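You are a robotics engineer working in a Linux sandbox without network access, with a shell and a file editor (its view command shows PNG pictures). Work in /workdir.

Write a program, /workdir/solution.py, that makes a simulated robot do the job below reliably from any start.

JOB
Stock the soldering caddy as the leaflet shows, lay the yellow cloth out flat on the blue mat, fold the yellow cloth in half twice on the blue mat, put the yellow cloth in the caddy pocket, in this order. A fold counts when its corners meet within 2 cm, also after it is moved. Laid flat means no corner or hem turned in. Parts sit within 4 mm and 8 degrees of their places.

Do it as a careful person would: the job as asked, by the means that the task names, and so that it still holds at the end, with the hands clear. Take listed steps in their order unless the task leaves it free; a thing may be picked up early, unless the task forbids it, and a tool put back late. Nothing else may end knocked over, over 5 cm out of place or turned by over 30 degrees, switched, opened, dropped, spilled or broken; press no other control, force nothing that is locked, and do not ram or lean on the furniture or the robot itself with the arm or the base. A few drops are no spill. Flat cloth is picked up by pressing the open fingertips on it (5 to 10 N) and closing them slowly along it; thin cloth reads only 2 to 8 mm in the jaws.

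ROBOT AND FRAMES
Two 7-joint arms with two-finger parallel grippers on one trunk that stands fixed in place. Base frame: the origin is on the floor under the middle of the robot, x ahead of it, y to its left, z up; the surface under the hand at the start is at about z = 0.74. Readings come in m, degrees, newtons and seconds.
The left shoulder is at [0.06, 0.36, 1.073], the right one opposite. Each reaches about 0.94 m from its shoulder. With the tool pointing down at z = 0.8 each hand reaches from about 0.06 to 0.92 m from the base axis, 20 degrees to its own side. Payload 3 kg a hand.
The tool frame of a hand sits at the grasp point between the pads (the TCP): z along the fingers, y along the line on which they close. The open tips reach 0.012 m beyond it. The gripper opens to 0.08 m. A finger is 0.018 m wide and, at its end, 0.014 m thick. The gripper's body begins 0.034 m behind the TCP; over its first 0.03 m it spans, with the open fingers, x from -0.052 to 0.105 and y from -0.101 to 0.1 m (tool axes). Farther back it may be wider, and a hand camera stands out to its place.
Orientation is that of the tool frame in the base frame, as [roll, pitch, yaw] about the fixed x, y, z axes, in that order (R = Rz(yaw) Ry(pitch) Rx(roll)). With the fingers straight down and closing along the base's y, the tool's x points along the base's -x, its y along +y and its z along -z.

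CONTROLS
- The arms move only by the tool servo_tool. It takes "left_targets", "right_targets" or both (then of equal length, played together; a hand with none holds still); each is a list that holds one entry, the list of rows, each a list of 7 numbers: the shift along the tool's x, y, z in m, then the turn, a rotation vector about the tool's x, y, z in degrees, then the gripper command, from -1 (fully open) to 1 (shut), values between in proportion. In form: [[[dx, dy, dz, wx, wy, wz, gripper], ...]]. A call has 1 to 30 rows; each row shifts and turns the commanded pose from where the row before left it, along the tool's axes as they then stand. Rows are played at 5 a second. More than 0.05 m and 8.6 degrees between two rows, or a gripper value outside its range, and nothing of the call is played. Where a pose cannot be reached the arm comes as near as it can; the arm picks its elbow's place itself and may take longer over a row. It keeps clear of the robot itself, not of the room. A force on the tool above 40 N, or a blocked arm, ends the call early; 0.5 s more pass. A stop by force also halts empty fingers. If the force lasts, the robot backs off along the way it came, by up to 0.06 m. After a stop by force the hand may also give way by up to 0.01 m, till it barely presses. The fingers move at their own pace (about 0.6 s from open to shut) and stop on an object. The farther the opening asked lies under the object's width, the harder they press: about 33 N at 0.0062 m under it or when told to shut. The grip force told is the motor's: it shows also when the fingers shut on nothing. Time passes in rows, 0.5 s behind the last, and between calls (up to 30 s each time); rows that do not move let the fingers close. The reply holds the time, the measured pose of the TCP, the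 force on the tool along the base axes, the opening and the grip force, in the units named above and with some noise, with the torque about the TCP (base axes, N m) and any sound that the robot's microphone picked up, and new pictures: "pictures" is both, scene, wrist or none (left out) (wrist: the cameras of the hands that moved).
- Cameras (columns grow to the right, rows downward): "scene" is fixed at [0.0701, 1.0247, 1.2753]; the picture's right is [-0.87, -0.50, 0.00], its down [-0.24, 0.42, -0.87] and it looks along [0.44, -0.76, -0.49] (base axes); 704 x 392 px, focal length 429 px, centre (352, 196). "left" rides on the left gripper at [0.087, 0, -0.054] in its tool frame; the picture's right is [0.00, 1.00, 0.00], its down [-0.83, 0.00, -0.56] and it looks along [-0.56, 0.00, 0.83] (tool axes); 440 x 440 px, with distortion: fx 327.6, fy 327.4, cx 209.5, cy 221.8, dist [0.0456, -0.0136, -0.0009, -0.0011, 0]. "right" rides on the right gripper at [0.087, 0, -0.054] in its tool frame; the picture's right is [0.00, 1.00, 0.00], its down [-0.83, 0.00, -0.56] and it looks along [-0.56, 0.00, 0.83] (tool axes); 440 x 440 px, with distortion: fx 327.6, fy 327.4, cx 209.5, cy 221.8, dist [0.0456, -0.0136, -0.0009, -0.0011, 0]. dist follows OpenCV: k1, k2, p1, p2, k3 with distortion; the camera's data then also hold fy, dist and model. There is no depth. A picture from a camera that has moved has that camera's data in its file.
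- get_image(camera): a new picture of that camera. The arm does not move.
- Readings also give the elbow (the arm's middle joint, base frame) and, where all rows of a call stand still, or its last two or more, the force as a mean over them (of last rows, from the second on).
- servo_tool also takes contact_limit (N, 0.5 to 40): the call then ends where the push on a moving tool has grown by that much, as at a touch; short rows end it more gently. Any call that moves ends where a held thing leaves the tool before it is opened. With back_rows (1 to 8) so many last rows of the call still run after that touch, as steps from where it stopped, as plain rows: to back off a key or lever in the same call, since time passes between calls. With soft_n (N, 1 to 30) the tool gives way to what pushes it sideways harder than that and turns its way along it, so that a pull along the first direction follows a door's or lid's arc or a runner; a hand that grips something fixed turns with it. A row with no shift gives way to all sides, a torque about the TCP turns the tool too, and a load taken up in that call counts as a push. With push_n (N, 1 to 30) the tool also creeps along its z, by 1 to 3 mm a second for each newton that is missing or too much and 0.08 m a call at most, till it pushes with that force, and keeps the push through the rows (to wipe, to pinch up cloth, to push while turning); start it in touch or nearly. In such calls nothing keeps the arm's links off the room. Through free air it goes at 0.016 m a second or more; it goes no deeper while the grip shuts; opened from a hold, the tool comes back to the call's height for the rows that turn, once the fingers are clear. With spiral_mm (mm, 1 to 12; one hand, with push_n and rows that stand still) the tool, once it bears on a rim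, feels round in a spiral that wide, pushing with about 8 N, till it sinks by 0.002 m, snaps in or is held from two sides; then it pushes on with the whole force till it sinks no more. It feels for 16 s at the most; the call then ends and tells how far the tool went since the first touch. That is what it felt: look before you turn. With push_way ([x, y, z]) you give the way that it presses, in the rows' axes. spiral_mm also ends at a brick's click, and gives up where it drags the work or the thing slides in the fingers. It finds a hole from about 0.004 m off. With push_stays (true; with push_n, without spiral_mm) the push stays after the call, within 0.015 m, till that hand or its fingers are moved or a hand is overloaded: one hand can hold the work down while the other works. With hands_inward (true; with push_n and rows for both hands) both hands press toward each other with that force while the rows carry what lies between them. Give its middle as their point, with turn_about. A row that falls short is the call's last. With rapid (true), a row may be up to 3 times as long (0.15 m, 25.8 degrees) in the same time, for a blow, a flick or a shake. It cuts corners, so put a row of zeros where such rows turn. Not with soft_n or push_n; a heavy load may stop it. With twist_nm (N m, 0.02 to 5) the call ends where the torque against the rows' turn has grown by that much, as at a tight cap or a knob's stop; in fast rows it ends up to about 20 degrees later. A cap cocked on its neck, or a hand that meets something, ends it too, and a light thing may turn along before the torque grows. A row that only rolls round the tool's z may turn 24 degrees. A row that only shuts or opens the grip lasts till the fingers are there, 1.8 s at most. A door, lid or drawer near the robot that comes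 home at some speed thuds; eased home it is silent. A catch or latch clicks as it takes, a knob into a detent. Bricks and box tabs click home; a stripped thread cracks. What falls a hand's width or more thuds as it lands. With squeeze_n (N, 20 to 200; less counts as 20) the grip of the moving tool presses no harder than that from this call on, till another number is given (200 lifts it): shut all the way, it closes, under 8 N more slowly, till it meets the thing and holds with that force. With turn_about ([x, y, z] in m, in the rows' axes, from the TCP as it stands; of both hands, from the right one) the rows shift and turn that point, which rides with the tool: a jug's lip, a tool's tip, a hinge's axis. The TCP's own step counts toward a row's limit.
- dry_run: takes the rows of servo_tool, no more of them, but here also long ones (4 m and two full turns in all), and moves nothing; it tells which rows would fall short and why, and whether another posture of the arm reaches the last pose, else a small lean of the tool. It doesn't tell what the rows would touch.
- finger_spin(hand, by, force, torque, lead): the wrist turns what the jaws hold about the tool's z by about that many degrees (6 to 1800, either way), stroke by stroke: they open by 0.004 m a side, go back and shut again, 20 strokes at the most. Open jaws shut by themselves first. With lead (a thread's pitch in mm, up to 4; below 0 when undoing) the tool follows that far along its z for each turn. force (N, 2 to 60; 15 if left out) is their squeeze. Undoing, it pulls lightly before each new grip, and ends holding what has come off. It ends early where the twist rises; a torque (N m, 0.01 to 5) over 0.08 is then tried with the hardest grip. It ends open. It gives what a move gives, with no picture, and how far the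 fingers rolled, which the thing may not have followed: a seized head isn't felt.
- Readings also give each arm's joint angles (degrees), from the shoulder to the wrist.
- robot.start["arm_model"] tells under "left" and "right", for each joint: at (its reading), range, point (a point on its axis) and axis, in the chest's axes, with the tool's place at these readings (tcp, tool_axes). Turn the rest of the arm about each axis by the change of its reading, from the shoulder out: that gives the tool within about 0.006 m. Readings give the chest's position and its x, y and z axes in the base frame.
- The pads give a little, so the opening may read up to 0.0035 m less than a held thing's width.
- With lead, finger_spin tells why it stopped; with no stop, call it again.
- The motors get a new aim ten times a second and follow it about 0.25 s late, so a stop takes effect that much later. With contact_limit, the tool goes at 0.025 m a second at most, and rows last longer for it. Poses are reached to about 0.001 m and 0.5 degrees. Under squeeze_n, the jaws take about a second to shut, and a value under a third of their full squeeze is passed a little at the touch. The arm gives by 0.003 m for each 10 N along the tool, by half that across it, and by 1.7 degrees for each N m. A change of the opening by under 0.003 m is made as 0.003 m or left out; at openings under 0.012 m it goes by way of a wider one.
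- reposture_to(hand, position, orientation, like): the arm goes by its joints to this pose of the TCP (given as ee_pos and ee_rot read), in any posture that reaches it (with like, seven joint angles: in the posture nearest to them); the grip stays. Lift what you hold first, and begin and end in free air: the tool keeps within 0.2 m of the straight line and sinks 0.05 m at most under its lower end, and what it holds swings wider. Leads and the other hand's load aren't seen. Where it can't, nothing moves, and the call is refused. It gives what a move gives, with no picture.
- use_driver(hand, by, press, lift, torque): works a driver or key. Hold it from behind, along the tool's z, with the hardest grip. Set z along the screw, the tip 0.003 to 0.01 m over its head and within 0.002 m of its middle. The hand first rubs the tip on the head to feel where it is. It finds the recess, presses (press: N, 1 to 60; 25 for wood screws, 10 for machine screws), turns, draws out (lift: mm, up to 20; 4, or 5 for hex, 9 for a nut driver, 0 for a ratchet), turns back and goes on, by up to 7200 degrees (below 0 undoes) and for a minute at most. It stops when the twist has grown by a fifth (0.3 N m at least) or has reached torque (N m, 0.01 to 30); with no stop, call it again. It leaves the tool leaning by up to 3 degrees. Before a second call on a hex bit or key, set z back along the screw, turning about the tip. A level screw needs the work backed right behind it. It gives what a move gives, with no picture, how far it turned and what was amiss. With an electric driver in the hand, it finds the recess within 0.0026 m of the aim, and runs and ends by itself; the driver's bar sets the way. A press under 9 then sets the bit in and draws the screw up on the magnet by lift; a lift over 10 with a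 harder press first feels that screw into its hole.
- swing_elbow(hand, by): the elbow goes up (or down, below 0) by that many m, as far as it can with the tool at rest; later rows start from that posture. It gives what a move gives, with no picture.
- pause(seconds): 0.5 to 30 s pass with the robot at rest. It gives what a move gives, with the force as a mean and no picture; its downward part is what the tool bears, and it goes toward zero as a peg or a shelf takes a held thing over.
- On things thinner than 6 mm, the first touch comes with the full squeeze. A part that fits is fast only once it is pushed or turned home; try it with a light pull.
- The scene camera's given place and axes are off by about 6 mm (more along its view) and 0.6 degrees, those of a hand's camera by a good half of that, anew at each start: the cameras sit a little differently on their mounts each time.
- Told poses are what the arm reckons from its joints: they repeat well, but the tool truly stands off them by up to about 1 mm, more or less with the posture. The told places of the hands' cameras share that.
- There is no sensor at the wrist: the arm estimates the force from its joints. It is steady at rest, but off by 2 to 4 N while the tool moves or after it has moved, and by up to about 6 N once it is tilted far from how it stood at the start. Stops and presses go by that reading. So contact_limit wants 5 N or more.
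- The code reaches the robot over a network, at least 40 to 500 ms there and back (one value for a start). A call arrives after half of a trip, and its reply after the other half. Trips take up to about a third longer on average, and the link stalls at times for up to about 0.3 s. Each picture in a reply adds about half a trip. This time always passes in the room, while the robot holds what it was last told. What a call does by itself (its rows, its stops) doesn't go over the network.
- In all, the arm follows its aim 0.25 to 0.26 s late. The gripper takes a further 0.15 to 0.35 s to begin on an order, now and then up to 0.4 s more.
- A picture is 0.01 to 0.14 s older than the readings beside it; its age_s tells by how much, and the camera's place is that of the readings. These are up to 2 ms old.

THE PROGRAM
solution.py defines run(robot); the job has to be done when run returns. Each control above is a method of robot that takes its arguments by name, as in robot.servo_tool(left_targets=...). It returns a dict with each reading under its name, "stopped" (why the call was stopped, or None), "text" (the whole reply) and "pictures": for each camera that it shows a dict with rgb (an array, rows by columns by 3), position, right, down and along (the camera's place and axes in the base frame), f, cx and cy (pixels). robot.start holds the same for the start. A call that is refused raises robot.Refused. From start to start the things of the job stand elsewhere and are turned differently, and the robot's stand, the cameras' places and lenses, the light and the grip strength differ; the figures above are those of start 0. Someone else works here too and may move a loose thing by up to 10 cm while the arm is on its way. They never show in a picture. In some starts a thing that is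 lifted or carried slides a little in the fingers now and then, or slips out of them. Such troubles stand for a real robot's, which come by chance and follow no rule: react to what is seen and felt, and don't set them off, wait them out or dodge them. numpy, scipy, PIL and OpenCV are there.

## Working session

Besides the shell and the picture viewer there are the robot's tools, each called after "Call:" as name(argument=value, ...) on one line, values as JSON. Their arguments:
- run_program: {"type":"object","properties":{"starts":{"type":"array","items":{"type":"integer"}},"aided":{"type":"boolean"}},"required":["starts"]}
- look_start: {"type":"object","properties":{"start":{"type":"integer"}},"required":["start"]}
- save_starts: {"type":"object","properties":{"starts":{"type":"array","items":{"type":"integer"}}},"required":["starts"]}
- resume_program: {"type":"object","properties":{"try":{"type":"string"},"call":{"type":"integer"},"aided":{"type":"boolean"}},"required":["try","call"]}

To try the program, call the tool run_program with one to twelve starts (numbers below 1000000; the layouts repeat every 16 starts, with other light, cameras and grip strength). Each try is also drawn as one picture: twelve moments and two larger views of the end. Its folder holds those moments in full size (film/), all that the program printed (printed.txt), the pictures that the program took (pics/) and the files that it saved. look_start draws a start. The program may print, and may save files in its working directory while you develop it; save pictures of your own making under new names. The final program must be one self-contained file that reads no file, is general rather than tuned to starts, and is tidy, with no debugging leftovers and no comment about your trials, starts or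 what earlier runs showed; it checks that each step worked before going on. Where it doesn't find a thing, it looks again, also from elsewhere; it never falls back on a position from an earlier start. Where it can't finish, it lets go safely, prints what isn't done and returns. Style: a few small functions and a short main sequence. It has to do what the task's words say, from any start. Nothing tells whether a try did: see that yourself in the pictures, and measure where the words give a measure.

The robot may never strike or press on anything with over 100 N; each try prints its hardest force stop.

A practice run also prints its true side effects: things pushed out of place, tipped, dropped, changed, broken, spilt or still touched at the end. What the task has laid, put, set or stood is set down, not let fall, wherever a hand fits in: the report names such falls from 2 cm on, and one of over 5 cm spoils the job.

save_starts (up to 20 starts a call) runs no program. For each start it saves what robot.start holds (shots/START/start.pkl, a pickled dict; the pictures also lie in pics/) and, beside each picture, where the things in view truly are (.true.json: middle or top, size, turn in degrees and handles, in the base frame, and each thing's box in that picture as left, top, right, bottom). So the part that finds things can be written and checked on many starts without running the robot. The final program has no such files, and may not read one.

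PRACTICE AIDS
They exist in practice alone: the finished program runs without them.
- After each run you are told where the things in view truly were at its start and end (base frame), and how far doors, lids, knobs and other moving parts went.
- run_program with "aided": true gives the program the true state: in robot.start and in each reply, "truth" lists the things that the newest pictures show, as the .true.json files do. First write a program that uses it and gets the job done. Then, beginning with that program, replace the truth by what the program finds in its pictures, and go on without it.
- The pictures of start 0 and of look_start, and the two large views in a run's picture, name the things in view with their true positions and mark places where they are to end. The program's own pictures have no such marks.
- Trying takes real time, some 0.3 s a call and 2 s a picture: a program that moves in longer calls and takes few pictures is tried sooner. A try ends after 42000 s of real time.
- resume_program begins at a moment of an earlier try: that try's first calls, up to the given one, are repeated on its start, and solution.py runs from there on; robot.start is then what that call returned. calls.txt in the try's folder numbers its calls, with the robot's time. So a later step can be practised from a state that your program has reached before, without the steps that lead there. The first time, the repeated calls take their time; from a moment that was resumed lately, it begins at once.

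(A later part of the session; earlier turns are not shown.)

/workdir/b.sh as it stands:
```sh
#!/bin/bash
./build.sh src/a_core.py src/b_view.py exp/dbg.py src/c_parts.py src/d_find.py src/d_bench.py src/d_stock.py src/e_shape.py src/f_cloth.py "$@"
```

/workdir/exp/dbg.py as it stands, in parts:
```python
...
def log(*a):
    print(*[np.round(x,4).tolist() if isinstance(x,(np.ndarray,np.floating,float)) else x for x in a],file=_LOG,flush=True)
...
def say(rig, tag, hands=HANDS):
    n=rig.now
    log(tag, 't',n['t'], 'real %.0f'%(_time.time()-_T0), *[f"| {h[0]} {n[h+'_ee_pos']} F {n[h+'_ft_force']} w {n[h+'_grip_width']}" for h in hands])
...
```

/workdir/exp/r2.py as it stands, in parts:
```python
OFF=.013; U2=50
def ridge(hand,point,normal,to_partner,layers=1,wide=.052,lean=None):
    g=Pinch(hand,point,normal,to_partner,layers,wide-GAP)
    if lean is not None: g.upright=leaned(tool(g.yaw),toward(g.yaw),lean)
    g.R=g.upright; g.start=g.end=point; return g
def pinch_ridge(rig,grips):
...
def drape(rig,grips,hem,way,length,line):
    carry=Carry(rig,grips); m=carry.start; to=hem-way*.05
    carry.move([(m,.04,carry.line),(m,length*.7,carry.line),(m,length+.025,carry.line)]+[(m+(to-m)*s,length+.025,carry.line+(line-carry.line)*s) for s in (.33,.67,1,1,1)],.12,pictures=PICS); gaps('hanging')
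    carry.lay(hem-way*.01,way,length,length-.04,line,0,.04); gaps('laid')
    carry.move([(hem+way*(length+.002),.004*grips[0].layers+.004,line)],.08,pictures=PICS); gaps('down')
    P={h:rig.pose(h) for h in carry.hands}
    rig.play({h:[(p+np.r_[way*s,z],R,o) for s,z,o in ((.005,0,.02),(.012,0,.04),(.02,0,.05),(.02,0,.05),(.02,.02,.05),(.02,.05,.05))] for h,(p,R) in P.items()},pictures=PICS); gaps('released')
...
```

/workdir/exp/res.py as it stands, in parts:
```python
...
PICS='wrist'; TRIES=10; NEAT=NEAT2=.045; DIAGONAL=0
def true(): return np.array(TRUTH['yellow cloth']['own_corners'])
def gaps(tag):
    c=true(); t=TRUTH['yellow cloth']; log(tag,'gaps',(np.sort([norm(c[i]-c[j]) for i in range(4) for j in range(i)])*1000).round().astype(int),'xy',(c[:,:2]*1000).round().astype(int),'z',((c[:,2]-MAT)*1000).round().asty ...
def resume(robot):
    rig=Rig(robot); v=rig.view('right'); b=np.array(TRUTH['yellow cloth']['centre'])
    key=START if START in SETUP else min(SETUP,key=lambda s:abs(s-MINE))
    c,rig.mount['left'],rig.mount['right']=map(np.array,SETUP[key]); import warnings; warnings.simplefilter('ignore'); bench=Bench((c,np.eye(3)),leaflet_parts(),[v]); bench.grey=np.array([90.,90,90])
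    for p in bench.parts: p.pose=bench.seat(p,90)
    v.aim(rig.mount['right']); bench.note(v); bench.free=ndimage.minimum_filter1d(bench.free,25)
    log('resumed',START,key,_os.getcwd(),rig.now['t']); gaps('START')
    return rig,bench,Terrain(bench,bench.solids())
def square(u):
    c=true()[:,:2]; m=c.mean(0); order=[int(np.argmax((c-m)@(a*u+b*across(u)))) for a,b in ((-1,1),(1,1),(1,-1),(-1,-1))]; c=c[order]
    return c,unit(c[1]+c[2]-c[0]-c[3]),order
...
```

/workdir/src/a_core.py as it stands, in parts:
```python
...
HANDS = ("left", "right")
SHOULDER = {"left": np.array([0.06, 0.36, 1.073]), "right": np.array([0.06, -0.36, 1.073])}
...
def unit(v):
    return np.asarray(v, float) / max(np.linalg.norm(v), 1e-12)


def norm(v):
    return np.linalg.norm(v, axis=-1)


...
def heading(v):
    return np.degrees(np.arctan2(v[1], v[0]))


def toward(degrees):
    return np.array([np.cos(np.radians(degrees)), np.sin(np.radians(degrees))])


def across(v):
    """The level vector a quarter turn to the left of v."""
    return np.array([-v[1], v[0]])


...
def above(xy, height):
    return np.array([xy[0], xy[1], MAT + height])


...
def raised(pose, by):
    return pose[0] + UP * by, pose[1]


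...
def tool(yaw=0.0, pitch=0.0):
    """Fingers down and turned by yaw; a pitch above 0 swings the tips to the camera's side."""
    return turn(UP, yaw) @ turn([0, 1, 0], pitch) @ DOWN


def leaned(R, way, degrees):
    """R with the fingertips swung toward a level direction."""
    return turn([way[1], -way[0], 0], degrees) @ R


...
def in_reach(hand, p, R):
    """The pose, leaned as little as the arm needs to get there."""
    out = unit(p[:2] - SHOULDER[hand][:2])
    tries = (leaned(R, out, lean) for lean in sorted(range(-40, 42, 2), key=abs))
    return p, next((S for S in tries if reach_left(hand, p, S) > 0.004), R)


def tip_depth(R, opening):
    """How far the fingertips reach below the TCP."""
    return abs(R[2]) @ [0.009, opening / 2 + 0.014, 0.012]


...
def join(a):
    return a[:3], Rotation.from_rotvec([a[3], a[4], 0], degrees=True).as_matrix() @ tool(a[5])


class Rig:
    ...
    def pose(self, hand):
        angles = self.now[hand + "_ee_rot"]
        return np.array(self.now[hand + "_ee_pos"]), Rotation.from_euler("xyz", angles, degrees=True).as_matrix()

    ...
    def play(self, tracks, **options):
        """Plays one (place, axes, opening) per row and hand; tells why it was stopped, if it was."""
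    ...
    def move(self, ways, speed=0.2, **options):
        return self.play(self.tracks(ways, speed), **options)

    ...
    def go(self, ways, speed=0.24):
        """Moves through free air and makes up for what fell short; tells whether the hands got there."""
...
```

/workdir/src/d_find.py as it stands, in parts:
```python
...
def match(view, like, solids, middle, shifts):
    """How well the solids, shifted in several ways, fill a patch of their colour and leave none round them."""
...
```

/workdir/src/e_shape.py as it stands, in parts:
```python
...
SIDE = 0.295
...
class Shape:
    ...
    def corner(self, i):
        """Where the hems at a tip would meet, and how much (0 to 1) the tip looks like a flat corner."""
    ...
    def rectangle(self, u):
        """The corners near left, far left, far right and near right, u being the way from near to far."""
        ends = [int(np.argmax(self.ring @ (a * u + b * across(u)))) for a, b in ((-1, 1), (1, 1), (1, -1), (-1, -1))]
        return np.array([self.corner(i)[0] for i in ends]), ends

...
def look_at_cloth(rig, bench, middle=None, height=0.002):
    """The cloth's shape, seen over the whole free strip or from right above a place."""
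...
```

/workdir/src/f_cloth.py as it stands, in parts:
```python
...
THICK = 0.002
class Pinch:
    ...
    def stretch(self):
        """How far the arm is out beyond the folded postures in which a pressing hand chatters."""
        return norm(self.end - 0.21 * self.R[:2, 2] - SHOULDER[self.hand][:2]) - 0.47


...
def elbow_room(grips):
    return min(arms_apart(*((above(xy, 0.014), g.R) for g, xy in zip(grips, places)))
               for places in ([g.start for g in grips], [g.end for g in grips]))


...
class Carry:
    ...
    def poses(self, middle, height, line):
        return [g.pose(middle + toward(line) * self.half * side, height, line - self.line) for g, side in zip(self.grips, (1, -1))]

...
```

```bash
cd /workdir && cat src/f_cloth.py exp/e21.py
```

```text
# ---------------------------------------------------------------- the cloth: taking it and laying it

BITE, GAP, INSET = 0.045, 0.008, 0.015
THICK = 0.002


class Pinch:
    """A grip on the cloth's edge: one finger on the mat outside it, the other on the cloth."""

    def __init__(self, hand, point, normal, to_partner, layers=1, bite=BITE):
        self.hand, self.point, self.normal, self.layers, self.bite = hand, point, normal, layers, bite
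        inward = across(normal) * np.sign(across(normal) @ to_partner)
        self.yaw = heading(inward)
        self.upright = leaned(tool(self.yaw), inward, np.interp(norm(to_partner), [0.13, 0.22], [14 if hand == "left" else 22, 0]))
        self.R = leaned(self.upright, -normal, (0.4 + 1.6 * layers) * BITE / bite)
        self.start, self.end = point - normal * (bite - GAP) / 2, point - normal * (bite - 0.006)

    def pose(self, xy, height, turned=0.0):
        """The pose that has the shut fingertips at a height over the mat."""
        p, R = in_reach(self.hand, above(xy, height + 0.012), turn(UP, turned) @ self.upright)
        return above(xy, height + tip_depth(R, 0.002)), R

    def pressing(self, height):
        return in_reach(self.hand, above(self.start, height + THICK * self.layers + tip_depth(self.R, self.bite + GAP)), self.R)

    def margin(self, terrain):
        """The least room that the reach, the mat's edge and the things on the bench leave to this grip."""
        p = above(self.start, 0.004 + tip_depth(self.R, self.bite + GAP))
        wrist = abs(nearest(self.yaw - easy_yaw(self.hand, p), 0))
        reach = min(reach_left(self.hand, above(xy, 0.014), self.R) for xy in (self.start, self.end))
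        on_mat = (self.point + self.normal * (GAP + 0.014) - terrain.bench.corner)[0] + 0.008
        return min(reach + 0.01, on_mat, (150 - wrist) / 1000, terrain.room_for_hand((p, self.R), self.bite + GAP))

    def stretch(self):
        """How far the arm is out beyond the folded postures in which a pressing hand chatters."""
        return norm(self.end - 0.21 * self.R[:2, 2] - SHOULDER[self.hand][:2]) - 0.47


def edge_grips(left, right, outward, layers, bite=BITE):
    """Both hands' grips on the edge between two corners."""
    along = unit(left - right)
    normal = across(along) * np.sign(across(along) @ outward)
    left, right = left - along * INSET, right + along * INSET
    return [Pinch("left", left, normal, right - left, layers, bite), Pinch("right", right, normal, left - right, layers, bite)]


def elbow_room(grips):
    return min(arms_apart(*((above(xy, 0.014), g.R) for g, xy in zip(grips, places)))
               for places in ([g.start for g in grips], [g.end for g in grips]))


def come_over(rig, grips):
    """Brings the open hands just over their grips, the left one from its own side."""
    if all(g.hand == "left" for g in grips):
        rig.travel("right", *RIGHT_REST)
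    for g in grips[::-1]:
        p, R = g.pressing(0.12)
        aside = [0, 0.12, 0.03] if g.hand == "left" and len(grips) > 1 else 0
        if not rig.go({g.hand: [in_reach(g.hand, p + aside, g.R) + (g.bite + GAP,)]}):
            return False
    return rig.go({g.hand: [g.pressing(height) for height in (0.08, 0.035, 0.02, 0.012, 0.008)] for g in grips})


def pinch_up(rig, grips):
    """Presses the open fingers on the cloth's edge and shuts them slowly; lets go again unless all hands hold it."""
    hands, floor = [g.hand for g in grips], THICK * grips[0].layers
    if come_over(rig, grips):
        for attempt in range(3):
            wide = min(grips[0].bite + GAP, max(rig.width(hand) for hand in hands))
            openings = np.r_[[wide] * (2 if attempt else 5), np.arange(wide - 0.005, 0.011 + floor, -0.005), [0.01 + floor] * 2]
            shifts = (wide - np.r_[wide, wide, openings[:-2]]) / 2
            stop = rig.play({g.hand: [(rig.pose(g.hand)[0] - np.r_[g.normal, 0] * s, rig.pose(g.hand)[1], opening)
                                      for s, opening in zip(shifts, openings)] for g in grips}, push_n=7, squeeze_n=200)
            if not stop or max(rig.width(hand) for hand in hands) < 0.026:
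                break
        rig.play({hand: [(*raised(rig.pose(hand), 0.001), 0)] * 4 for hand in hands}, pictures=PICS)
        say(rig, "pinched %d bite %.3f stretch %s" % (grips[0].layers, grips[0].bite, np.round([g.stretch() for g in grips], 2)), hands)  #DEV
        if all(rig.width(hand) > 0.0009 for hand in hands):
            return True
    log("  PINCH FAILED")  #DEV
    rig.play({hand: [(*raised(rig.pose(hand), up), 0.03) for up in (0.003, 0.004, 0.005, 0.02, 0.05)] for hand in hands})
    return False


class Carry:
    """The hands that hold the cloth; they move as one, given by their middle and the heading along the held edge."""

    def __init__(self, rig, grips):
        self.rig, self.grips, self.hands = rig, grips, [g.hand for g in grips]
        places = [rig.pose(g.hand)[0][:2] if rig else g.end for g in grips]
        self.start, self.half = np.mean(places, 0), norm(places[0] - places[-1]) / 2
        self.line = nearest(heading(places[0] - places[-1] if self.half else across(grips[0].normal)), 80)

    def poses(self, middle, height, line):
        return [g.pose(middle + toward(line) * self.half * side, height, line - self.line) for g, side in zip(self.grips, (1, -1))]

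    def move(self, stages, speed, **options):
        return self.rig.move(dict(zip(self.hands, zip(*(self.poses(*stage) for stage in stages)))), speed, **options)

    def lift(self, over, to, height, line):
        """Peels the cloth off the mat and takes it, hanging, to a place."""
        over = (self.start + over) / 2
        stages = [(self.start, 0.04, self.line), (over, height * 0.7, self.line)]
        stages += [(over + (to - over) * s, height + 0.02, self.line + (line - self.line) * s) for s in (0.2, 0.4, 0.6, 0.8, 1)]
        self.move(stages + [(to, height, line)] * 3, 0.18, pictures=PICS)

    def tighten(self, middle, height, line):
        """Parts the hands till the cloth between them is taut."""
        track, before = [], self.half
        for self.half in np.arange(before, min(before + 0.07, 0.175) + 0.003, 0.0025):
            track.append([pose + (0,) for pose in self.poses(middle, height, line)])
        self.rig.play(dict(zip(HANDS, zip(*track))), contact_limit=6)
        self.half = norm(self.rig.pose("left")[0] - self.rig.pose("right")[0]) / 2 - 0.003
        say(self.rig, "tightened %.3f to %.3f" % (2 * before, 2 * self.half))  #DEV

    def lay(self, hem, way, length, laid, line, floor=0.0, drag=0.05):
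        """Lays so much of the hanging length along a way, the trailing hem ending at a place."""
        top = floor + length
        stages = [(hem - way * drag, top + 0.012), (hem - way * (drag - 0.04), top - 0.008), (hem + way * (laid + 0.025), top - laid - 0.01)]
        self.move([stage + (line,) for stage in stages], 0.12, pictures=PICS)

    def let_go(self, way, wipe=1.0):
        """Opens the fingers so that the hem between them unrolls along the way; one that ends turned over is wiped open."""
        grip, poses = self.grips[0], {hand: self.rig.pose(hand) for hand in self.hands}
        flipped = poses[grip.hand][1][:2, 1] @ way * (grip.upright[:2, 1] @ grip.normal) < 0
        say(self.rig, "let go flipped %s way %s" % (flipped, way.round(2)), self.hands)  #DEV
        if flipped:
            steps = [(0, 0, 0.03), (0, 0, 0.03)] + [(s, 0, 0.03) for s in np.arange(0.014, min(grip.bite + 0.03, wipe), 0.012)]
        else:
            opening = np.linspace(0.02, grip.bite + GAP, 6)
            steps = [(s / 2, 0, w) for s, w in zip(np.r_[0, 0, opening], np.r_[opening, opening[-1], opening[-1]])]
        steps += [(steps[-1][0], up, steps[-1][2]) for up in (0.02, 0.05)]
        tracks = {hand: [] for hand in self.hands}
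        for (hand, (p, R)), (s, up, opening) in itertools.product(poses.items(), steps):
            q, S = in_reach(hand, p + np.r_[way * s, up], R)
            tracks[hand].append((q + UP * (tip_depth(S, opening) - tip_depth(R, 0.002)), S, opening))
        self.rig.play(tracks, pictures=PICS)


# ---------------------------------------------------------------- the cloth: where to lay it

def corners_of(middle, u, deep, wide):
    """Near left, far left, far right and near right."""
    return np.array([middle + u * deep / 2 * a + across(u) * wide / 2 * b for a, b in ((-1, 1), (1, 1), (1, -1), (-1, -1))])


def room_on_mat(terrain, corners):
    x, y = (corners - terrain.bench.corner).T
    return min(x.min() - 0.005, y.min() + 0.405, terrain.room(np.c_[corners, [MAT + 0.003] * 4]).min() - 0.012)


def carry_margins(terrain, grips, line, stages):
    """The room for both hands at these stages (middle, height, how far they may lean to reach) of laying the cloth."""
    carry = Carry(None, grips)
    for middle, height, lean in stages:
        for g, side in zip(grips, (1, -1)):
            yield lean + reach_left(g.hand, above(middle + toward(line) * carry.half * side, height), turn(UP, line - carry.line) @ g.upright)
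        poses = carry.poses(middle, height, line)
        yield 2 * (arms_apart(*poses) - 0.04)
        yield from (terrain.room_for_hand(pose, 0.03) + 0.01 for pose in poses)


def grip_margins(terrain, grips):
    yield from (g.stretch() / 2 + 0.015 for g in grips)
    yield 2 * (elbow_room(grips) - 0.04)
    yield from (g.margin(terrain) for g in grips)


def flat_margins(terrain, middle, u):
    """The room for laying the open cloth from far to near and for taking its far edge."""
    corners = corners_of(middle, u, SIDE, SIDE)
    yield room_on_mat(terrain, corners)
    grips = edge_grips(corners[1], corners[2], u, 1, NEAT)
    yield from grip_margins(terrain, grips)
    yield from carry_margins(terrain, grips, heading(u) + 90, [(middle - u * 0.11, 0.01, 0.06), (middle + u * 0.17, 0.27, 0.12)])


def strip_margins(terrain, middle, u):
    """The room for the first fold, which leaves a strip along u, for the second fold and for picking up the result."""
    corners, way = corners_of(middle, u, SIDE, SIDE / 2), across(u)
    yield room_on_mat(terrain, corners)
    grips = edge_grips(corners[1], corners[2], u, 2, NEAT2)
    yield from grip_margins(terrain, grips)
    yield from carry_margins(terrain, grips, heading(way), [(middle - u * 0.11, 0.012, 0.03), (middle - u * 0.18, 0.012, 0.07)])
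    stages = [(middle + way * 0.04, 0.01, 0.04), (middle + way * 0.11, 0.01, 0.07), (middle - way * 0.085, 0.1, 0.08)]
    yield from carry_margins(terrain, edge_grips(corners[1], corners[0], way, 1), heading(u), stages)
    yield stack_grip(terrain, corners_of(middle - u * SIDE / 4, u, SIDE / 2, SIDE / 2), u)[0]


def best_place(terrain, headings, margins):
    """The middle and the direction that leave the most room."""
    best, most = None, -1.0
    for step in (0.02, 0.005):
        centre, angles = (best[0], heading(best[1]) + np.array([-3, 0, 3])) if best else (terrain.bench.corner + [0.21, -0.18], headings)
        for x, y, angle in itertools.product(*[range(-2, 3) if best else sorted(range(-4, 5), key=abs)] * 2, angles):
            place, least = (centre + step * np.array([x, y]), toward(angle)), 1.0
            for margin in margins(terrain, *place):
                least = min(least, margin)
                if least <= most:
                    break
            else:
                best, most = place, least
    log("  place", best[0] - terrain.bench.corner, heading(best[1]), np.round(list(margins(terrain, *best)), 3))  #DEV
    return best


# ---------------------------------------------------------------- the cloth: laying it flat

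def sweep(rig, terrain, shape, tried):
    """Lifts the cloth by a tip with one hand and draws it out, so that a corner of it trails."""
    grips, corner = [], terrain.bench.corner
    for i, hand, side in itertools.product(shape.tips or [0], HANDS, (1, -1)):
        out = shape.line(i - 15, i + 15)[1]
        grip = Pinch(hand, shape[i] - out * 0.004, out, across(out) * side)
        worth = shape.corner(i)[1] + 8 * norm(shape[i] - shape.middle) - sum(norm(shape[i] - p) < 0.06 for p in tried)
        worth += 0.2 * (hand == "right") - abs(nearest(grip.yaw - easy_yaw(hand, above(shape[i], 0)), 0)) / 1000
        grips.append((worth + 30 * min(grip.margin(terrain), 0) - 2 * (grip.margin(terrain) < 0) + 15 * min(grip.stretch(), 0), grip))
    grip = max(grips, key=lambda pair: pair[0])[1]
    hand, row = grip.hand, min(0.29, 0.58 - corner[0])
    end, way = (corner + [row, -0.37], toward(-87)) if hand == "right" else (corner + [row - 0.14, -0.07], toward(125))
    log("  sweep", hand, grip.point)  #DEV
    if not pinch_up(rig, [grip]):
        return tried + [grip.point]
    R = tool(nearest(grip.yaw + heading(way) - heading(grip.normal), easy_yaw(hand, above(end, 0)), 180))
    back = max(s for s in np.arange(0.1, 0.34, 0.02) if s < 0.11 or reach_left(hand, above(end - way * s, 0.36)) > -0.1)
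    rig.go({hand: [(above(grip.end, 0.06), None), in_reach(hand, above(shape.middle, 0.3), grip.R), in_reach(hand, above(end - way * back, 0.38), R)]})
    rig.move({hand: [in_reach(hand, above(end - way * back * s, z), R) for s, z in ((0.85, 0.31), (0.55, 0.19), (0.1, 0.045), (0, 0.03))]})
    Carry(rig, [grip]).let_go(way, 0.04)
    return [end + way * BITE / 2]


def spread_choices(shape):
    """Pairs of places on the outline to lift the cloth by, each with its worth; the first is a corner."""
    looks = {i: shape.corner(i)[1] for i in shape.tips}
    for i, s in itertools.product(shape.tips, (-1, 1)):
        first = shape.line(i + 2 * s, i + 14 * s)
        for k in range(60, 200):
            j = i + k * s
            length, other = norm(shape[j] - shape[i]), looks.get(j % len(shape.ring))
            if other is not None and -0.06 < length - SIDE < 0.02:
                worth = looks[i] + other + (0.2 + looks[i] * other) * np.exp(-((length - SIDE + 0.005) / 0.02) ** 2)
                yield worth - 8 * shape.waviness(i, j), first, shape.line(j - 14 * s, j - 2 * s)
            elif k % 4 == 0 and 0.14 < length < 0.28 and shape.waviness(j - 14, j + 14) < 0.008:
                worth = 1.5 * looks[i] - 2 * abs(length - 0.22) - 10 * shape.waviness(j - 14, j + 14)
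                yield worth - 5 * shape.waviness(i, j), first, shape.line(j - 9, j + 9)


def plan_spread(terrain, shape, tried):
    """The best two grips that the hands can take, and the hand that has the corner."""
    plans = []
    for (worth, *places), hands in itertools.product(spread_choices(shape), (HANDS, HANDS[::-1])):
        apart, bite = places[0][0] - places[1][0], NEAT if worth > 1.3 and shape.area > 0.6 * SIDE ** 2 else BITE
        grips = sorted((Pinch(h, *place, apart * s, 1, bite) for h, place, s in zip(hands, places, (-1, 1))), key=lambda g: g.hand)
        line = nearest(heading(grips[0].end - grips[1].end), 80)
        if -5 < line < 175:
            worth -= abs(line - 90) / 400 + sum(0.25 * (norm(g.point - p) < 0.05) for g in grips for p in tried)
            plans.append((worth + 6 * sum(min(g.stretch(), 0) for g in grips), grips, hands[0]))
    for worth, grips, lead in sorted(plans, key=lambda plan: -plan[0]):
        if worth > -0.3 and min(g.margin(terrain) for g in grips) > 0 and elbow_room(grips) > 0.055:
            log("  plan", worth, lead, np.array([g.point for g in grips]), elbow_room(grips))  #DEV
            return grips, lead


def spread(rig, shape, place, tried, grips, lead):
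    """Lifts the cloth with both hands till it hangs free, and lays it down from far to near."""
    if not pinch_up(rig, grips):
        return tried + [g.point for g in grips] * 2
    carry, (middle, u) = Carry(rig, grips), place
    line, length = heading(u) + 90, SIDE - grips[0].bite
    carry.lift(shape.middle, middle + u * 0.1, length + 0.04, line)
    if carry.half < SIDE / 2 - INSET - 0.005:
        carry.tighten(middle + u * 0.1, length + 0.04, line)
    rest = max(SIDE / 2 - INSET - carry.half - 0.015, 0)
    end = middle - u * (length - SIDE / 2) + toward(line) * (rest if lead == "left" else -rest)
    length += min(rest, 0.025)
    carry.lay(end + u * length, -u, length, length - 0.045, line)
    carry.move([(end, 0.005, line)], 0.1)
    carry.let_go(-u)
    return [rig.pose(hand)[0][:2] for hand in HANDS]


def lay_flat(rig, terrain):
    """Works the cloth open step by step; gives its shape and the grips on its far edge once it lies flat."""
    tried, place = [], best_place(terrain, range(0, 21, 5), flat_margins)
    for attempt in range(TRIES):
        shape = look_at_cloth(rig, terrain.bench)
        grips = edge_grips(*shape.rectangle(place[1])[0][1:3], place[1], 1, NEAT)
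        if shape.is_flat(place[1]) and min(grip_margins(terrain, grips)) > -0.005:
            return shape, grips
        plan = shape.area > 0.3 * SIDE ** 2 and plan_spread(terrain, shape, tried)
        tried = spread(rig, shape, place, tried, *plan) if plan else sweep(rig, terrain, shape, tried)
    raise Unfinished("the cloth could not be laid flat")


# ---------------------------------------------------------------- the cloth: folding it

def turn_over(carry, corners, way, angles):
    """Takes the held edge along an arc over the fold to the two corners of the lower half, and lets it go there."""
    grip, line = carry.grips[0], nearest(heading(corners[0] - corners[1]), 80)
    way = across(toward(line)) * np.sign(across(toward(line)) @ way)
    fold, radius, stack = corners.mean(0) - way * SIDE / 2, SIDE / 2 - grip.bite + 0.007, 2 * THICK * grip.layers
    carry.move([(fold + way * radius * toward(a)[0], stack + 0.002 + 0.9 * radius * toward(a)[1], line) for a in angles], 0.09, pictures=PICS)
    carry.let_go(way)


def corner_below(rig, hand, way, outward):
    """The corner of the cloth's lower half that a hand has just laid down."""
    shape, p = cloth_in(rig.view(hand), 0.008), rig.pose(hand)[0][:2]
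    near = (norm(shape.ring - p) < 0.16) & ((shape.ring - p) @ way > 0.03)
    return shape.ring[np.argmax(np.where(near, shape.ring @ (way + outward), -9))]


def fold_in_air(rig, shape, grips, place):
    """Lifts the cloth by an edge, lays its lower half to the right and the held half back onto it; gives the lower corners."""
    carry, (middle, u) = Carry(rig, grips), place
    way, line, length = across(u), heading(u), SIDE - grips[0].bite
    hem = middle + way * SIDE / 4
    carry.lift(shape.middle, hem + way * 0.05, length + 0.012, line)
    carry.lay(hem, -way, length, 0.06, line)
    corners = np.array([corner_below(rig, hand, way, u * side) for hand, side in zip(HANDS, (1, -1))])
    log("  below", hem, corners); cl("  true")  #DEV
    carry.move([(corners.mean(0) - way * (SIDE / 2 + 0.018), length - SIDE / 2, line)], 0.12)
    turn_over(carry, corners, way, (90, 65, 40, 20, 7, 0))
    return corners


def nudge(rig, terrain, place, shift, layers):
    """Presses the left fingertips on the top layer and slides it."""
    poses = [in_reach("left", above(place, 0.02), tool(yaw)) for yaw in easy_yaw("left", above(place, 0)) + np.array([0, -45, 45, -90, 90])]
    R = max(poses, key=lambda pose: min(terrain.room_for_hand(pose, 0), 0.02 + abs(shift).max()))[1]
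    p, count = above(place, THICK * layers + tip_depth(R, 0)), int(norm(shift) / 0.004) + 1
    rig.travel("right", *RIGHT_REST)
    if rig.go({"left": [(p + UP * up, R, 0) for up in (0.14, 0.04, 0.015, 0.008, 0.004)]}):
        p = rig.pose("left")[0]
        rig.play({"left": [(p + np.r_[shift, 0] * s, R, 0) for s in np.clip(np.arange(-4, count + 3) / count, 0, 1)]}, push_n=5)
        say(rig, "nudged %s by %s" % (place.round(3), shift.round(3)), ["left"])  #DEV
    rig.move({"left": [raised(rig.pose("left"), up) for up in (0.004, 0.012, 0.06)]})


def stack_grip(terrain, corners, u):
    """The best grip on the closed corner of the twice folded cloth, with its margin."""
    point, normal = (corners[2], unit(u - across(u))) if DIAGONAL else (corners[1:3].mean(0), u)
    grips = [Pinch(hand, point - normal * 0.004 * DIAGONAL, normal, across(normal) * side, 4) for hand, side in zip(HANDS, (-1, 1))]
    return max(((min(g.margin(terrain), g.stretch() / 2 + 0.015), g) for g in grips), key=lambda pair: pair[0])


def into_pocket(rig, terrain, shape, grip):
    """Lifts the folded cloth and lays it into the pocket, the other side up."""
    carry, way, size = Carry(rig, [grip]), toward(-135 if DIAGONAL else 180), SIDE / 2 * (2 ** 0.5 if DIAGONAL else 1)
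    line, length, floor = heading(across(-way)), size - BITE, HOLE_FLOOR - MAT
    hem = terrain.bench.pocket - way * size / 2 - [0, 0.008]
    carry.lift(shape.middle, hem - way * 0.025, length + 0.055, line)
    carry.lay(hem, way, length, length - 0.04, line, floor, 0.025)
    carry.move([(hem + way * length, floor + 0.012, line)], 0.08, pictures=PICS)
    log("  pocket room", terrain.room_for_hand(rig.pose(grip.hand), 0.03))  #DEV
    carry.let_go(way, 0.03)
PICS='wrist'; TRIES=10
NEAT=[.045,.07][VAR%2]; NEAT2=[.045,.06][VAR%2]; DIAGONAL=(VAR//2)%2
def true(): return np.array(TRUTH['yellow cloth']['own_corners'])
def gaps(tag):
    c=true(); log(tag,'gaps',np.sort([norm(c[i]-c[j]) for i in range(4) for j in range(i)]).round(3),'z',((c[:,2]-MAT)*1000).round())
def depths(shape,way):
    c=shape.rectangle(way)[0]; return np.array([(c[1]-c[0])@way,(c[2]-c[3])@way]),c
def run(robot):
    rig=Rig(robot); note_truth(robot.start); log('VARIANT',NEAT,DIAGONAL)
    try: chain(rig)
    except Unfinished as why: print('UNFINISHED',why)
    say(rig,'END')
def chain(rig):
    bench=meet_bench(rig)
    for p in bench.parts: p.pose=bench.seat(p,90)
    look_at_cloth(rig,bench); bench.free=ndimage.minimum_filter1d(bench.free,25); terrain=Terrain(bench,bench.solids())
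    shape,grips=lay_flat(rig,terrain); log('FLAT',rig.now['t']); gaps('FLAT')
    c=true(); top=[int(np.argmin(norm(c[:,:2]-g.point))) for g in grips]
    low=[min((j for j in range(4) if j not in top),key=lambda j:norm(c[j]-c[i])) for i in top]
    place=best_place(terrain,range(20,71,10),strip_margins); middle,u=place; way=across(u)
    if not pinch_up(rig,grips): return
    lower=fold_in_air(rig,shape,grips,place)
    for k in range(4):
        shape=look_at_cloth(rig,bench,middle,.006); gaps('ONCE'); c=true(); g=(c[low]-c[top])[:,:2]; D,R=depths(shape,way)
        log('  EST',(2*D[::-1]-SIDE).round(3),'true along',(g@way).round(3),'lateral',(g@u).round(3),'lower err',(lower-c[low,:2]).round(3))
        i=int(np.argmax(norm(g)))
        if k==3 or norm(g[i])<.007 or norm(g[i])>.08: break
        nudge(rig,terrain,c[top[i],:2]-way*.045-u*(1-2*i)*.035,g[i],2)
    if norm(g).max()>.04: return
    R=shape.rectangle(u)[0]; u=unit(R[1]+R[2]-R[0]-R[3]); grips=edge_grips(R[1],R[2],u,2,NEAT2); log('  margins',np.round(list(grip_margins(terrain,grips)),3))
    if not pinch_up(rig,grips): return
    turn_over(Carry(rig,grips),R[[0,3]],-u,(170,150,120,90,65,40,20,7,0))
    middle=R.mean(0)-u*SIDE/4; mv,st=[low[0],top[0]],[low[1],top[1]]
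    for k in range(3):
        shape=look_at_cloth(rig,bench,middle,.008); gaps('TWICE'); c=true(); g=(c[st].mean(0)-c[mv].mean(0))[:2]; D,Q=depths(shape,-u)
        log('  EST',(2*D[::-1]-SIDE).round(3),'true along',(g@-u).round(3),'lateral',(g@across(u)).round(3),'rel',((c[[low[1],top[1],top[0],low[0]],:2]-R[0])@np.c_[-u,across(u)]).round(3))
        if k==2 or norm(g)<.007 or norm(g)>.08: break
        nudge(rig,terrain,c[mv].mean(0)[:2]+u*.045-across(u)*.05,g,4)
    m,grip=stack_grip(terrain,shape.rectangle(u)[0],u); log('  stack',m,grip.hand)
    if not pinch_up(rig,[grip]): return
    into_pocket(rig,terrain,shape,grip)
    rig.lift(HANDS,.16); rig.travel('left',above(bench.pocket+[0,.4],.28),tool(-60))
    rig.travel('right',*in_reach('right',*camera_at(above(bench.pocket-[0,.06],.36),70,22))); rig.view('right'); gaps('POCKET'); cl('end')
```

```bash
cd /workdir
cat > t_shear.py <<'E'
import re,glob,ast,numpy as np,sys
for d in sorted(glob.glob('runs/02[48]_*')):
    out=[]
    for l in open(d+'/log.txt'):
        m=re.match(r'state (\[\[.*?\]\]) open ([\d.]+)',l)
        if m and float(m[2])>.9:
            c=np.array(ast.literal_eval(m[1]))[:,:2]; g=np.sort([np.linalg.norm(c[i]-c[j]) for i in range(4) for j in range(i)])
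            out.append('%.2f:%s d%d'%(float(m[2]),'/'.join('%d'%(x*1000) for x in g[:4]),(g[5]-g[4])*1000))
    print(d[5:],' | '.join(out))
E
python3 t_shear.py; cat src/b_view.py | sed -n 1,116p; sed -n 1,83p src/d_bench.py
```

```text
024_start200 0.96:280/285/286/291 d7 | 0.96:280/285/286/291 d7 | 0.96:280/285/286/291 d7 | 0.96:280/285/286/291 d7
024_start211 0.98:276/279/286/293 d19 | 0.98:280/287/287/292 d9 | 0.99:274/286/292/294 d13 | 0.98:279/282/290/295 d12 | 0.99:285/290/291/296 d6
024_start226 0.97:267/273/275/284 d54 | 0.99:282/285/290/291 d14
024_start245 0.96:276/278/285/286 d16 | 0.97:275/287/288/289 d8 | 0.97:274/275/285/287 d28
024_start256 0.97:280/286/289/294 d0
024_start276 0.96:284/286/286/289 d7
024_start294 0.94:248/286/289/290 d32
024_start314 0.94:275/288/289/289 d8
024_start335 
024_start337 0.95:271/275/290/294 d3 | 0.98:280/288/293/294 d12
024_start365 
024_start375 0.98:273/277/287/294 d26 | 0.97:279/281/294/294 d17
028_start448 0.96:259/272/278/279 d30 | 0.97:268/282/284/286 d37 | 0.97:269/275/278/283 d23
028_start450 0.93:262/269/285/286 d1 | 0.96:274/285/288/293 d15
028_start454 0.98:282/283/288/294 d2 | 0.95:267/282/285/288 d9
028_start465 0.92:250/271/292/292 d8 | 0.93:261/262/289/292 d22 | 0.98:279/280/295/296 d15 | 0.97:262/279/282/293 d3
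028_start468 
028_start474 
028_start483 0.91:262/274/275/290 d5 | 0.98:276/287/291/292 d9
028_start488 
028_start491 0.98:271/277/290/295 d21 | 0.98:272/288/290/292 d30
028_start505 
028_start509 0.91:236/259/272/278 d5 | 0.93:250/253/273/294 d1 | 0.96:270/271/273/274 d41 | 0.97:260/263/281/292 d19 | 0.98:272/273/274/277 d43
028_start511 
# ---------------------------------------------------------------- seeing

class View:
    """A hand camera's picture; mount corrects the camera's told place (shift and turn, in its own axes)."""

    def __init__(self, shot, mount, fingers=()):
        self.shot, self.fingers = shot, fingers
        self.rgb = cv2.GaussianBlur(shot["rgb"].astype(np.float32), (0, 0), 0.6)
        self.K = np.array([[shot["f"], 0, shot["cx"]], [0, shot.get("fy", shot["f"]), shot["cy"]], [0, 0, 1]])
        self.dist = np.array(shot.get("dist", np.zeros(5)), float)
        self.aim(mount)

    def aim(self, mount):
        told = np.c_[self.shot["right"], self.shot["down"], self.shot["along"]]
        self.R = (Rotation.from_matrix(told) * Rotation.from_rotvec(mount[3:])).as_matrix()
        self.at = self.shot["position"] + told @ mount[:3]

    def pixels(self, points):
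        c = (points - self.at) @ self.R
        x, y = (np.clip(c[..., i] / np.maximum(c[..., 2], 1e-6), -1.5, 1.5) for i in (0, 1))
        k1, k2, p1, p2, _ = self.dist
        r2 = x * x + y * y
        gain = 1 + r2 * (k1 + k2 * r2)
        u = x * gain + 2 * p1 * x * y + p2 * (r2 + 2 * x * x)
        v = y * gain + p1 * (r2 + 2 * y * y) + 2 * p2 * x * y
        return np.stack([u * self.K[0, 0] + self.K[0, 2], v * self.K[1, 1] + self.K[1, 2]], -1)

    def on_level(self, pixels, z):
        flat = cv2.undistortPoints(np.array(pixels, float).reshape(-1, 1, 2), self.K, self.dist)[:, 0]
        rays = np.c_[flat, np.ones(len(flat))] @ self.R.T
        return self.at + rays * ((z - self.at[2]) / rays[:, 2:])

    def scale(self, point):
        """Pixels a metre at a point."""
        return self.K[0, 0] / max((point - self.at) @ self.R[:, 2], 0.05)

    def covered_by(self, solids, wider=0):
        """The pixels behind convex solids, each given by its corners."""
        mask = np.zeros(self.rgb.shape[:2], np.uint8)
        for corners in solids:
            cv2.fillConvexPoly(mask, cv2.convexHull(np.int32(self.pixels(corners) * 16)), 1, shift=4)
        return cv2.dilate(mask, np.ones((2 * wider + 1,) * 2)) > 0


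def camera_at(place, yaw=0.0, pitch=34.0):
    """The tool pose that puts the hand's camera at a place; at the usual pitch it looks straight down."""
    R = tool(yaw, pitch)
    return place - R @ LENS, R


def sample(image, pixels, outside=0.0):
    """An image's values at an array of pixels."""
    image, places = np.float32(image), np.float32(pixels).reshape(-1, pixels.shape[-2], 2)
    values = cv2.remap(image, places, None, cv2.INTER_LINEAR, borderValue=(outside,) * 3)
    return values.reshape(pixels.shape[:-1] + image.shape[2:])


def blurred(mask, sigma):
    return cv2.GaussianBlur(np.float32(mask), (0, 0), sigma)


def yellow(view):
    r, g, b = view.rgb.transpose(2, 0, 1)
    return (np.minimum(r, g) - b > 0.35 * r + 4) & (g > 0.62 * r) & (r > 0.9 * g)


def blue(view):
    r, g, b = view.rgb.transpose(2, 0, 1)
    return (b > 1.15 * r + 3) & (g > r)


def outline(view, solids):
    """Points round the silhouette of convex solids, with their outward normals in the picture."""
    points, normals = [], []
    for corners in solids:
        pixels = view.pixels(corners)
        hull = cv2.convexHull(np.float32(pixels), returnPoints=False)[:, 0]
        hull = np.r_[hull, hull[0]]
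        sides = np.diff(pixels[hull], axis=0)
        along = np.r_[0, np.cumsum(norm(sides))]
        steps = np.linspace(0, along[-1], int(min(along[-1] / 3, 90)) + 3)[1:-1]
        points.append(np.stack([np.interp(steps, along, c) for c in corners[hull].T], 1))
        sides = sides[np.searchsorted(along, steps) - 1]
        normals.append(sides[:, ::-1] * [1, -1] / norm(sides)[:, None])
    points, normals = np.vstack(points), np.vstack(normals)
    outer = sample(view.covered_by(solids), view.pixels(points) + 2 * normals) < 0.5
    return points[outer], normals[outer]


def edges(view, inside, solids, reach):
    """Where the picture has the solids' outline: its points, their true pixels, the normals and weights."""
    points, normals = outline(view, solids)
    if len(points):
        seen = ~np.isnan(sample(inside, view.pixels(points), np.nan))
        points, normals = points[seen], normals[seen]
    if not len(points):
        return points, normals, normals, np.zeros(0)
    steps, start = np.arange(-reach - 2, reach + 2.1, 0.5), view.pixels(points)
    lines = start[:, None] + normals[:, None] * steps[:, None]
    rgb, inside, steps = sample(view.rgb, lines), sample(inside, lines, np.nan), steps[4:-4]
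    gate = np.nan_to_num(np.clip(inside[:, :-8] - inside[:, 8:], 0, 1))
    sharp = norm(rgb[:, 5:-3] - rgb[:, 3:-5]) * gate
    best = steps[np.argmax(sharp * np.exp(-(steps / reach) ** 2 / 2), 1)]
    peak = (sharp * (abs(steps - best[:, None]) < 1.6)) ** 3 + 1e-9
    shifts = peak @ steps / peak.sum(1)
    return points, start + normals * shifts[:, None], normals, np.clip(peak.max(1) ** (1 / 3) / 15 - 0.15, 0, 1)


def misfit(view, points, pixels, normals, weights):
    return ((view.pixels(points) - pixels) * normals).sum(1) * weights


def best_fit(misfits, x, reach):
    """The numbers (in units of how far they may be off) that leave the least misfit, stray edges aside."""
    soft = max(reach / 5, 0.4)
    return least_squares(lambda x: np.r_[np.arcsinh(np.concatenate(misfits(x)) / soft) * soft, x], x, max_nfev=8, diff_step=None).x
# ---------------------------------------------------------------- the bench

CELL = 0.002
LEVELS = MAT + 0.0001 + np.r_[np.arange(0, 0.11, 0.002), np.arange(0.11, 0.28, 0.01)]
FIXTURES = [box((-0.135, -0.285, -0.032), (0.135, 0.215, -0.022)), box((-0.106, -0.271, -0.03), (0.106, 0.065, -0.018)),
            box((-0.122, -0.285, -0.03), (0.122, -0.27, -0.012)), box((-0.122, 0.06, -0.03), (0.122, 0.082, -0.012)),
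            box((-0.106, -0.064, -0.02), (0.106, 0.065, 0)), box((-0.106, -0.271, -0.02), (0.106, -0.264, 0)),
            box((-0.106, -0.271, -0.02), (-0.1, 0, 0)), box((0.1, -0.271, -0.02), (0.106, 0, 0))]
SHELF = np.array([0.25, 0.11, 0.285])


class Bench:
    """Where the caddy and the parts are, and where the mat has been seen to be free."""

    def __init__(self, caddy, parts, views):
        self.caddy, self.parts = caddy, parts
        board = placed(np.mgrid[-0.12:0.12:0.005, 0.085:0.205:0.005, -0.022:-0.021].reshape(3, -1).T, caddy)
        self.grey = np.nanmedian(np.vstack([sample(view.rgb, view.pixels(board), np.nan) for view in views]), 0)
        self.grid = np.mgrid[-0.36:0.46:CELL, -0.8:0.66:CELL, 0:1][..., 0].transpose(1, 2, 0) + above(caddy[0], 0)
        self.free = self.grid[..., 0] < caddy[0][0] + 0.15
        self.corner, self.pocket = placed(np.array([[-0.185, -0.285, 0], [0, -0.164, 0]]), caddy)[:, :2]

    def note(self, view):
        self.free |= sample((blue(view) | yellow(view)) & ~view.covered_by(view.fingers, 3), view.pixels(self.grid)) > 0.5
        return classify(view, self.parts, self.grey)

    def cells(self, points):
        return (points[..., :2] - self.grid[0, 0, :2]) / CELL

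    def footprint(self, corners):
        mask = np.zeros(self.free.shape, np.uint8)
        return cv2.fillConvexPoly(mask, cv2.convexHull(np.int32(self.cells(corners)[:, ::-1] * 16)), 1, shift=4) > 0

    def solids(self, but=()):
        return [solid for part in self.parts if part.pose and part not in but for solid in part.at()]

    def heights(self, solids):
        """The height of everything on the bench; what is not known behind the board is taken to rise like the leaflet."""
        for solid in solids:
            self.free |= cv2.dilate(np.uint8(self.footprint(solid)), np.ones((7, 7))) > 0
        patches = ndimage.label(self.free)[0]
        heights = MAT + np.clip(2.7 * CELL * (cv2.distanceTransform(np.uint8(patches != patches[0, 0]), cv2.DIST_L2, 5) - 1), 0, 0.265)
        for solid in [placed(corners, self.caddy) for corners in FIXTURES] + solids:
            faces, under = ConvexHull(solid).equations, self.footprint(solid)
            faces = faces[faces[:, 2] > 0.05]
            heights[under] = np.maximum(heights[under], ((self.grid[under][:, :2] @ faces[:, :2].T + faces[:, 3]) / -faces[:, 2]).min(1))
        return heights

    def under_shelf(self, pose):
        """Whether the hand keeps clear of the wall shelf behind the board."""
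        return not (placed(placed(PALM_SKIN, pose), inverse(self.caddy)) > SHELF).all(1).any()

    def seat(self, part, yaw):
        return compose(self.caddy, (np.r_[part.hole, HOLE_FLOOR - CADDY_TOP + part.size[2] / 2], turn(UP, yaw)))


def skin(solids, step):
    """Points all over the faces of convex solids."""
    weights = np.array([(a, b, 40 - a - b) for a in range(41) for b in range(41 - a)]) / 40
    points = np.vstack([weights @ corners[face] for corners in solids for face in ConvexHull(corners).simplices])
    return points[np.unique(np.round(points / step), axis=0, return_index=True)[1]]


PALM_SKIN = skin(PALM, 0.008)
FINGER_SKIN = skin([box((-0.009, 0, -0.008), (0.009, 0.014, 0.012)), box((-0.0105, 0.005, -0.034), (0.0105, 0.027, -0.008))], 0.003)


class Terrain:
    """The room that the bench leaves to a hand that comes straight down."""

    def __init__(self, bench, solids):
        self.bench, heights = bench, bench.heights(solids)
        self.gaps = np.array([0 * heights] + [cv2.distanceTransform(np.uint8(heights < z), cv2.DIST_L2, 5) * CELL for z in LEVELS], np.float32)

    def room(self, points):
        """The level distance from each point to anything that is as high."""
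        i, j = np.clip(np.int32(self.bench.cells(points) + 0.5), 0, np.array(self.gaps.shape[1:]) - 1).T
        return self.gaps[np.searchsorted(LEVELS, points[:, 2]), i, j] - CELL / 2

    def room_for_hand(self, pose, opening):
        finger = FINGER_SKIN + [0, opening / 2, 0]
        return min(self.room(placed(np.r_[finger, finger * [1, -1, 1]], raised(pose, -0.001))).min(),
                   self.room(placed(PALM_SKIN, raised(pose, -0.003))).min() - 0.005)
```

```bash
cd /workdir && ls runs | tail -8; for r in runs/029_* runs/030_* runs/031_*; do echo == $r; grep -E "^(START|ridge|hanging|laid|down|released|ONCE) gaps" $r/log.txt | head -7 | cut -c1-200; done
```

```text
028_start488
028_start491
028_start505
028_start509
028_start511
029_start491
030_start483
031_start483
== runs/029_start491
START gaps [272, 288, 290, 292, 389, 419] xy [[694, -361], [690, -89], [399, -64], [404, -352]] z [1, 1, 1, 14] top 17 open 0.98
ridge gaps [242, 243, 287, 293, 370, 386] xy [[668, -365], [676, -78], [434, -58], [427, -351]] z [1, 1, 1, 14] top 16 open 0.84
hanging gaps [31, 36, 263, 284, 292, 312] xy [[442, -359], [438, -75], [446, -47], [414, -337]] z [23, 16, 28, 15] top 154 open 0.1
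laid gaps [24, 29, 269, 290, 292, 312] xy [[479, -361], [490, -72], [499, -50], [467, -340]] z [2, 19, 14, 18] top 45 open 0.43
down gaps [27, 27, 270, 290, 293, 312] xy [[495, -361], [507, -72], [519, -50], [488, -341]] z [2, 20, 11, 18] top 24 open 0.46
released gaps [23, 27, 270, 290, 291, 310] xy [[497, -361], [508, -71], [519, -52], [489, -340]] z [3, 19, 11, 18] top 19 open 0.5
ONCE gaps [23, 27, 270, 290, 291, 310] xy [[497, -361], [508, -71], [519, -52], [489, -340]] z [3, 19, 11, 18] top 19 open 0.5
== runs/030_start483
START gaps [277, 288, 292, 292, 401, 411] xy [[342, -424], [319, -133], [595, -113], [633, -398]] z [11, 5, 20, 1] top 20 open 0.98
ridge gaps [249, 263, 288, 296, 381, 395] xy [[362, -426], [329, -132], [577, -112], [623, -396]] z [12, 6, 20, 1] top 20 open 0.9
hanging gaps [8, 33, 284, 287, 289, 292] xy [[357, -422], [334, -134], [366, -130], [362, -417]] z [14, 9, 14, 10] top 154 open 0.1
laid gaps [10, 10, 289, 291, 293, 295] xy [[411, -420], [383, -126], [388, -130], [410, -418]] z [14, 9, 1, 4] top 44 open 0.45
down gaps [9, 11, 292, 293, 294, 295] xy [[431, -418], [405, -124], [404, -125], [427, -416]] z [13, 12, 1, 5] top 23 open 0.48
released gaps [9, 11, 292, 293, 294, 295] xy [[432, -418], [406, -124], [406, -125], [428, -416]] z [13, 12, 1, 5] top 15 open 0.5
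ONCE gaps [9, 11, 292, 293, 294, 295] xy [[432, -418], [406, -124], [406, -125], [428, -416]] z [13, 12, 1, 5] top 15 open 0.5
== runs/031_start483
START gaps [277, 288, 292, 292, 401, 411] xy [[342, -424], [319, -133], [595, -113], [633, -398]] z [11, 5, 20, 1] top 20 open 0.98
ridge gaps [250, 287, 290, 296, 390, 403] xy [[344, -424], [328, -128], [577, -112], [632, -393]] z [12, 6, 21, 1] top 21 open 0.94
hanging gaps [44, 225, 249, 261, 273, 274] xy [[363, -298], [449, -65], [492, -58], [588, -298]] z [9, 32, 40, 1] top 160 open 0.46
laid gaps [23, 218, 221, 229, 265, 282] xy [[370, -293], [547, -73], [533, -84], [588, -298]] z [14, 15, 1, 1] top 43 open 0.43
down gaps [18, 200, 209, 217, 252, 265] xy [[372, -284], [555, -92], [546, -102], [588, -298]] z [16, 13, 1, 1] top 42 open 0.39
released gaps [16, 199, 209, 217, 251, 265] xy [[372, -282], [556, -92], [547, -103], [588, -298]] z [17, 8, 1, 1] top 41 open 0.4
ONCE gaps [16, 199, 209, 217, 251, 265] xy [[372, -282], [556, -92], [547, -103], [588, -298]] z [17, 8, 1, 1] top 41 open 0.4
```

```bash
cd /workdir && python3 - <<'E'
s=open('exp/r2.py').read()
head=s[:s.index('def run(robot)')].replace('OFF=.013','OFF=.011')
head+='''
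def smooth(rig,places,by):
    out=unit(places[0]-places[1]); poses={}
    for hand,p in zip(HANDS,places):
        radial=p-SHOULDER[hand][:2]; lean=np.degrees(np.arcsin(np.clip((.51-norm(radial))/.21,0,.68)))
        R=in_reach(hand,above(p,.014),leaned(tool(heading(radial)),-radial,lean))[1]; poses[hand]=(above(p,THICK+tip_depth(R,0)),R)
    for h in HANDS[::-1]: rig.go({h:[raised(poses[h],.12)+(0,)]})
    log('over',rig.go({h:[raised(poses[h],up) for up in (.04,.015,.008,.004)] for h in HANDS}))
    n=int(by/.004)+1
    rig.play({h:[(rig.pose(h)[0]+np.r_[out,0]*side*s*by/2,poses[h][1],0) for s in np.clip(np.arange(-6,n+4)/n,0,1)] for h,side in zip(HANDS,(1,-1))},push_n=7,pictures=PICS); say(rig,'smoothed'); gaps('pulled')
    rig.move({h:[raised(rig.pose(h),up) for up in (.004,.012,.06)] for h in HANDS},pictures=PICS); gaps('smoothed')
def run(robot):
    rig,bench,terrain=resume(robot)
    for k in range(2):
        c,u,order=square(toward(0)); D=norm(c[:2]-c[2:]); i=int(np.argmin(D)); w=unit(c[i]-c[i+2])
        if abs(D[0]-D[1])<.008: break
        smooth(rig,[c[i]-w*.035,c[i+2]+w*.035],abs(D[0]-D[1])/2+.008+.008*k)
    look_at_cloth(rig,bench)
    c,u,order=square(toward(0)); v=across(u); L,R=(c[0]+c[1])/2-v*.018-u*OFF/2,(c[2]+c[3])/2+v*.018-u*OFF/2
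    grips=[ridge('left',L,u,R-L),ridge('right',R,u,L-R)]; log([g.stretch() for g in grips],order)
    pinch_ridge(rig,grips)
    mid=np.array([.52,bench.corner[1]-.19]); u=toward(U2); v=across(u)
    drape(rig,grips,mid+v*SIDE/4,-v,SIDE/2-.026,U2)
    shape=look_at_cloth(rig,bench,mid,.006); gaps('ONCE')
    c=true()[order,:2]; log('lower-top',(c[[1,2]]-c[[0,3]])@np.c_[v,u])
    Q=shape.rectangle(u)[0]; log(Q); u=unit(c[1]-c[2]); v=across(u); L=c.mean(0)
    i=int(np.argmax((shape.ring-L)@v-9*(abs((shape.ring-L)@u)>.01))); log('hem bow',(shape[i]-c[1])@v)
    j=int(np.argmax(-(shape.ring-L)@v-9*(abs((shape.ring-L)@u)>.01))); R=L+v*((shape[j]-L)@v+.009); L=L+v*((shape[i]-L)@v-.008)
    grips=[ridge('left',L,u,R-L,1,.06,18),ridge('right',R,u,L-R,2,.06,22)]; log(norm(L-R),[g.stretch() for g in grips],elbow_room(grips))
    pinch_ridge(rig,grips); grips[0].layers=2
    u=toward(20); drape(rig,grips,mid-u*SIDE/4,u,SIDE/2-.03,110)
    shape=look_at_cloth(rig,bench,mid,.008); gaps('TWICE'); say(rig,'END')
'''
open('exp/r3.py','w').write(head)
E
./b.sh exp/res.py exp/r3.py; cat t_res.py | head -30; python3 t_res.py 2>&1 | tail -5
```

```text
1640 solution.py
# smoke test of a resume experiment
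from fake import *
s=491; r=Fake(s,[]); f='runs/028_start491/pics/123_right.png'
r.get_image=lambda camera:{'pictures':{camera:shot(f)}}
del r.start['truth']; r.n.pop('truth')
S.TRUTH['yellow cloth']={'own_corners':[[.38,-.08,.741],[.67,-.08,.741],[.67,-.37,.741],[.38,-.37,.741]],'lies_open':1,'top_z':.75,'centre':[.5,-.2,.74]}
S.run(r); print(r.calls,r.n['t']); print('\n'.join(l[:150] for l in open('/tmp/off/log.txt').read().split('\n') if 'gaps' not in l and 'close' not in l)[-1500:])
pressed t 49.9 real 1 | l [0.41, -0.225, 0.7642] F [0.0, 0.0, 0.0] w 0.06 | r [0.6832, -0.225, 0.7665] F [0.0, 0.0, 0.0] w 0.06
  torque [[0.0, 0.0, 0.0], [0.0, 0.0, 0.0]]
ridge t 56.2 real 1 | l [0.41, -0.225, 0.7652] F [0.0, 0.0, 0.0] w 0.002 | r [0.6832, -0.225, 0.7675] F [0.0, 0.0, 0.0] w 0.002
END t 75.1 real 1 | l [0.5298, 0.3904, 1.02] F [0.0, 0.0, 0.0] w 0.08 | r [0.5684, -0.202, 1.0215] F [0.0, 0.0, 0.0] w 0.08
```

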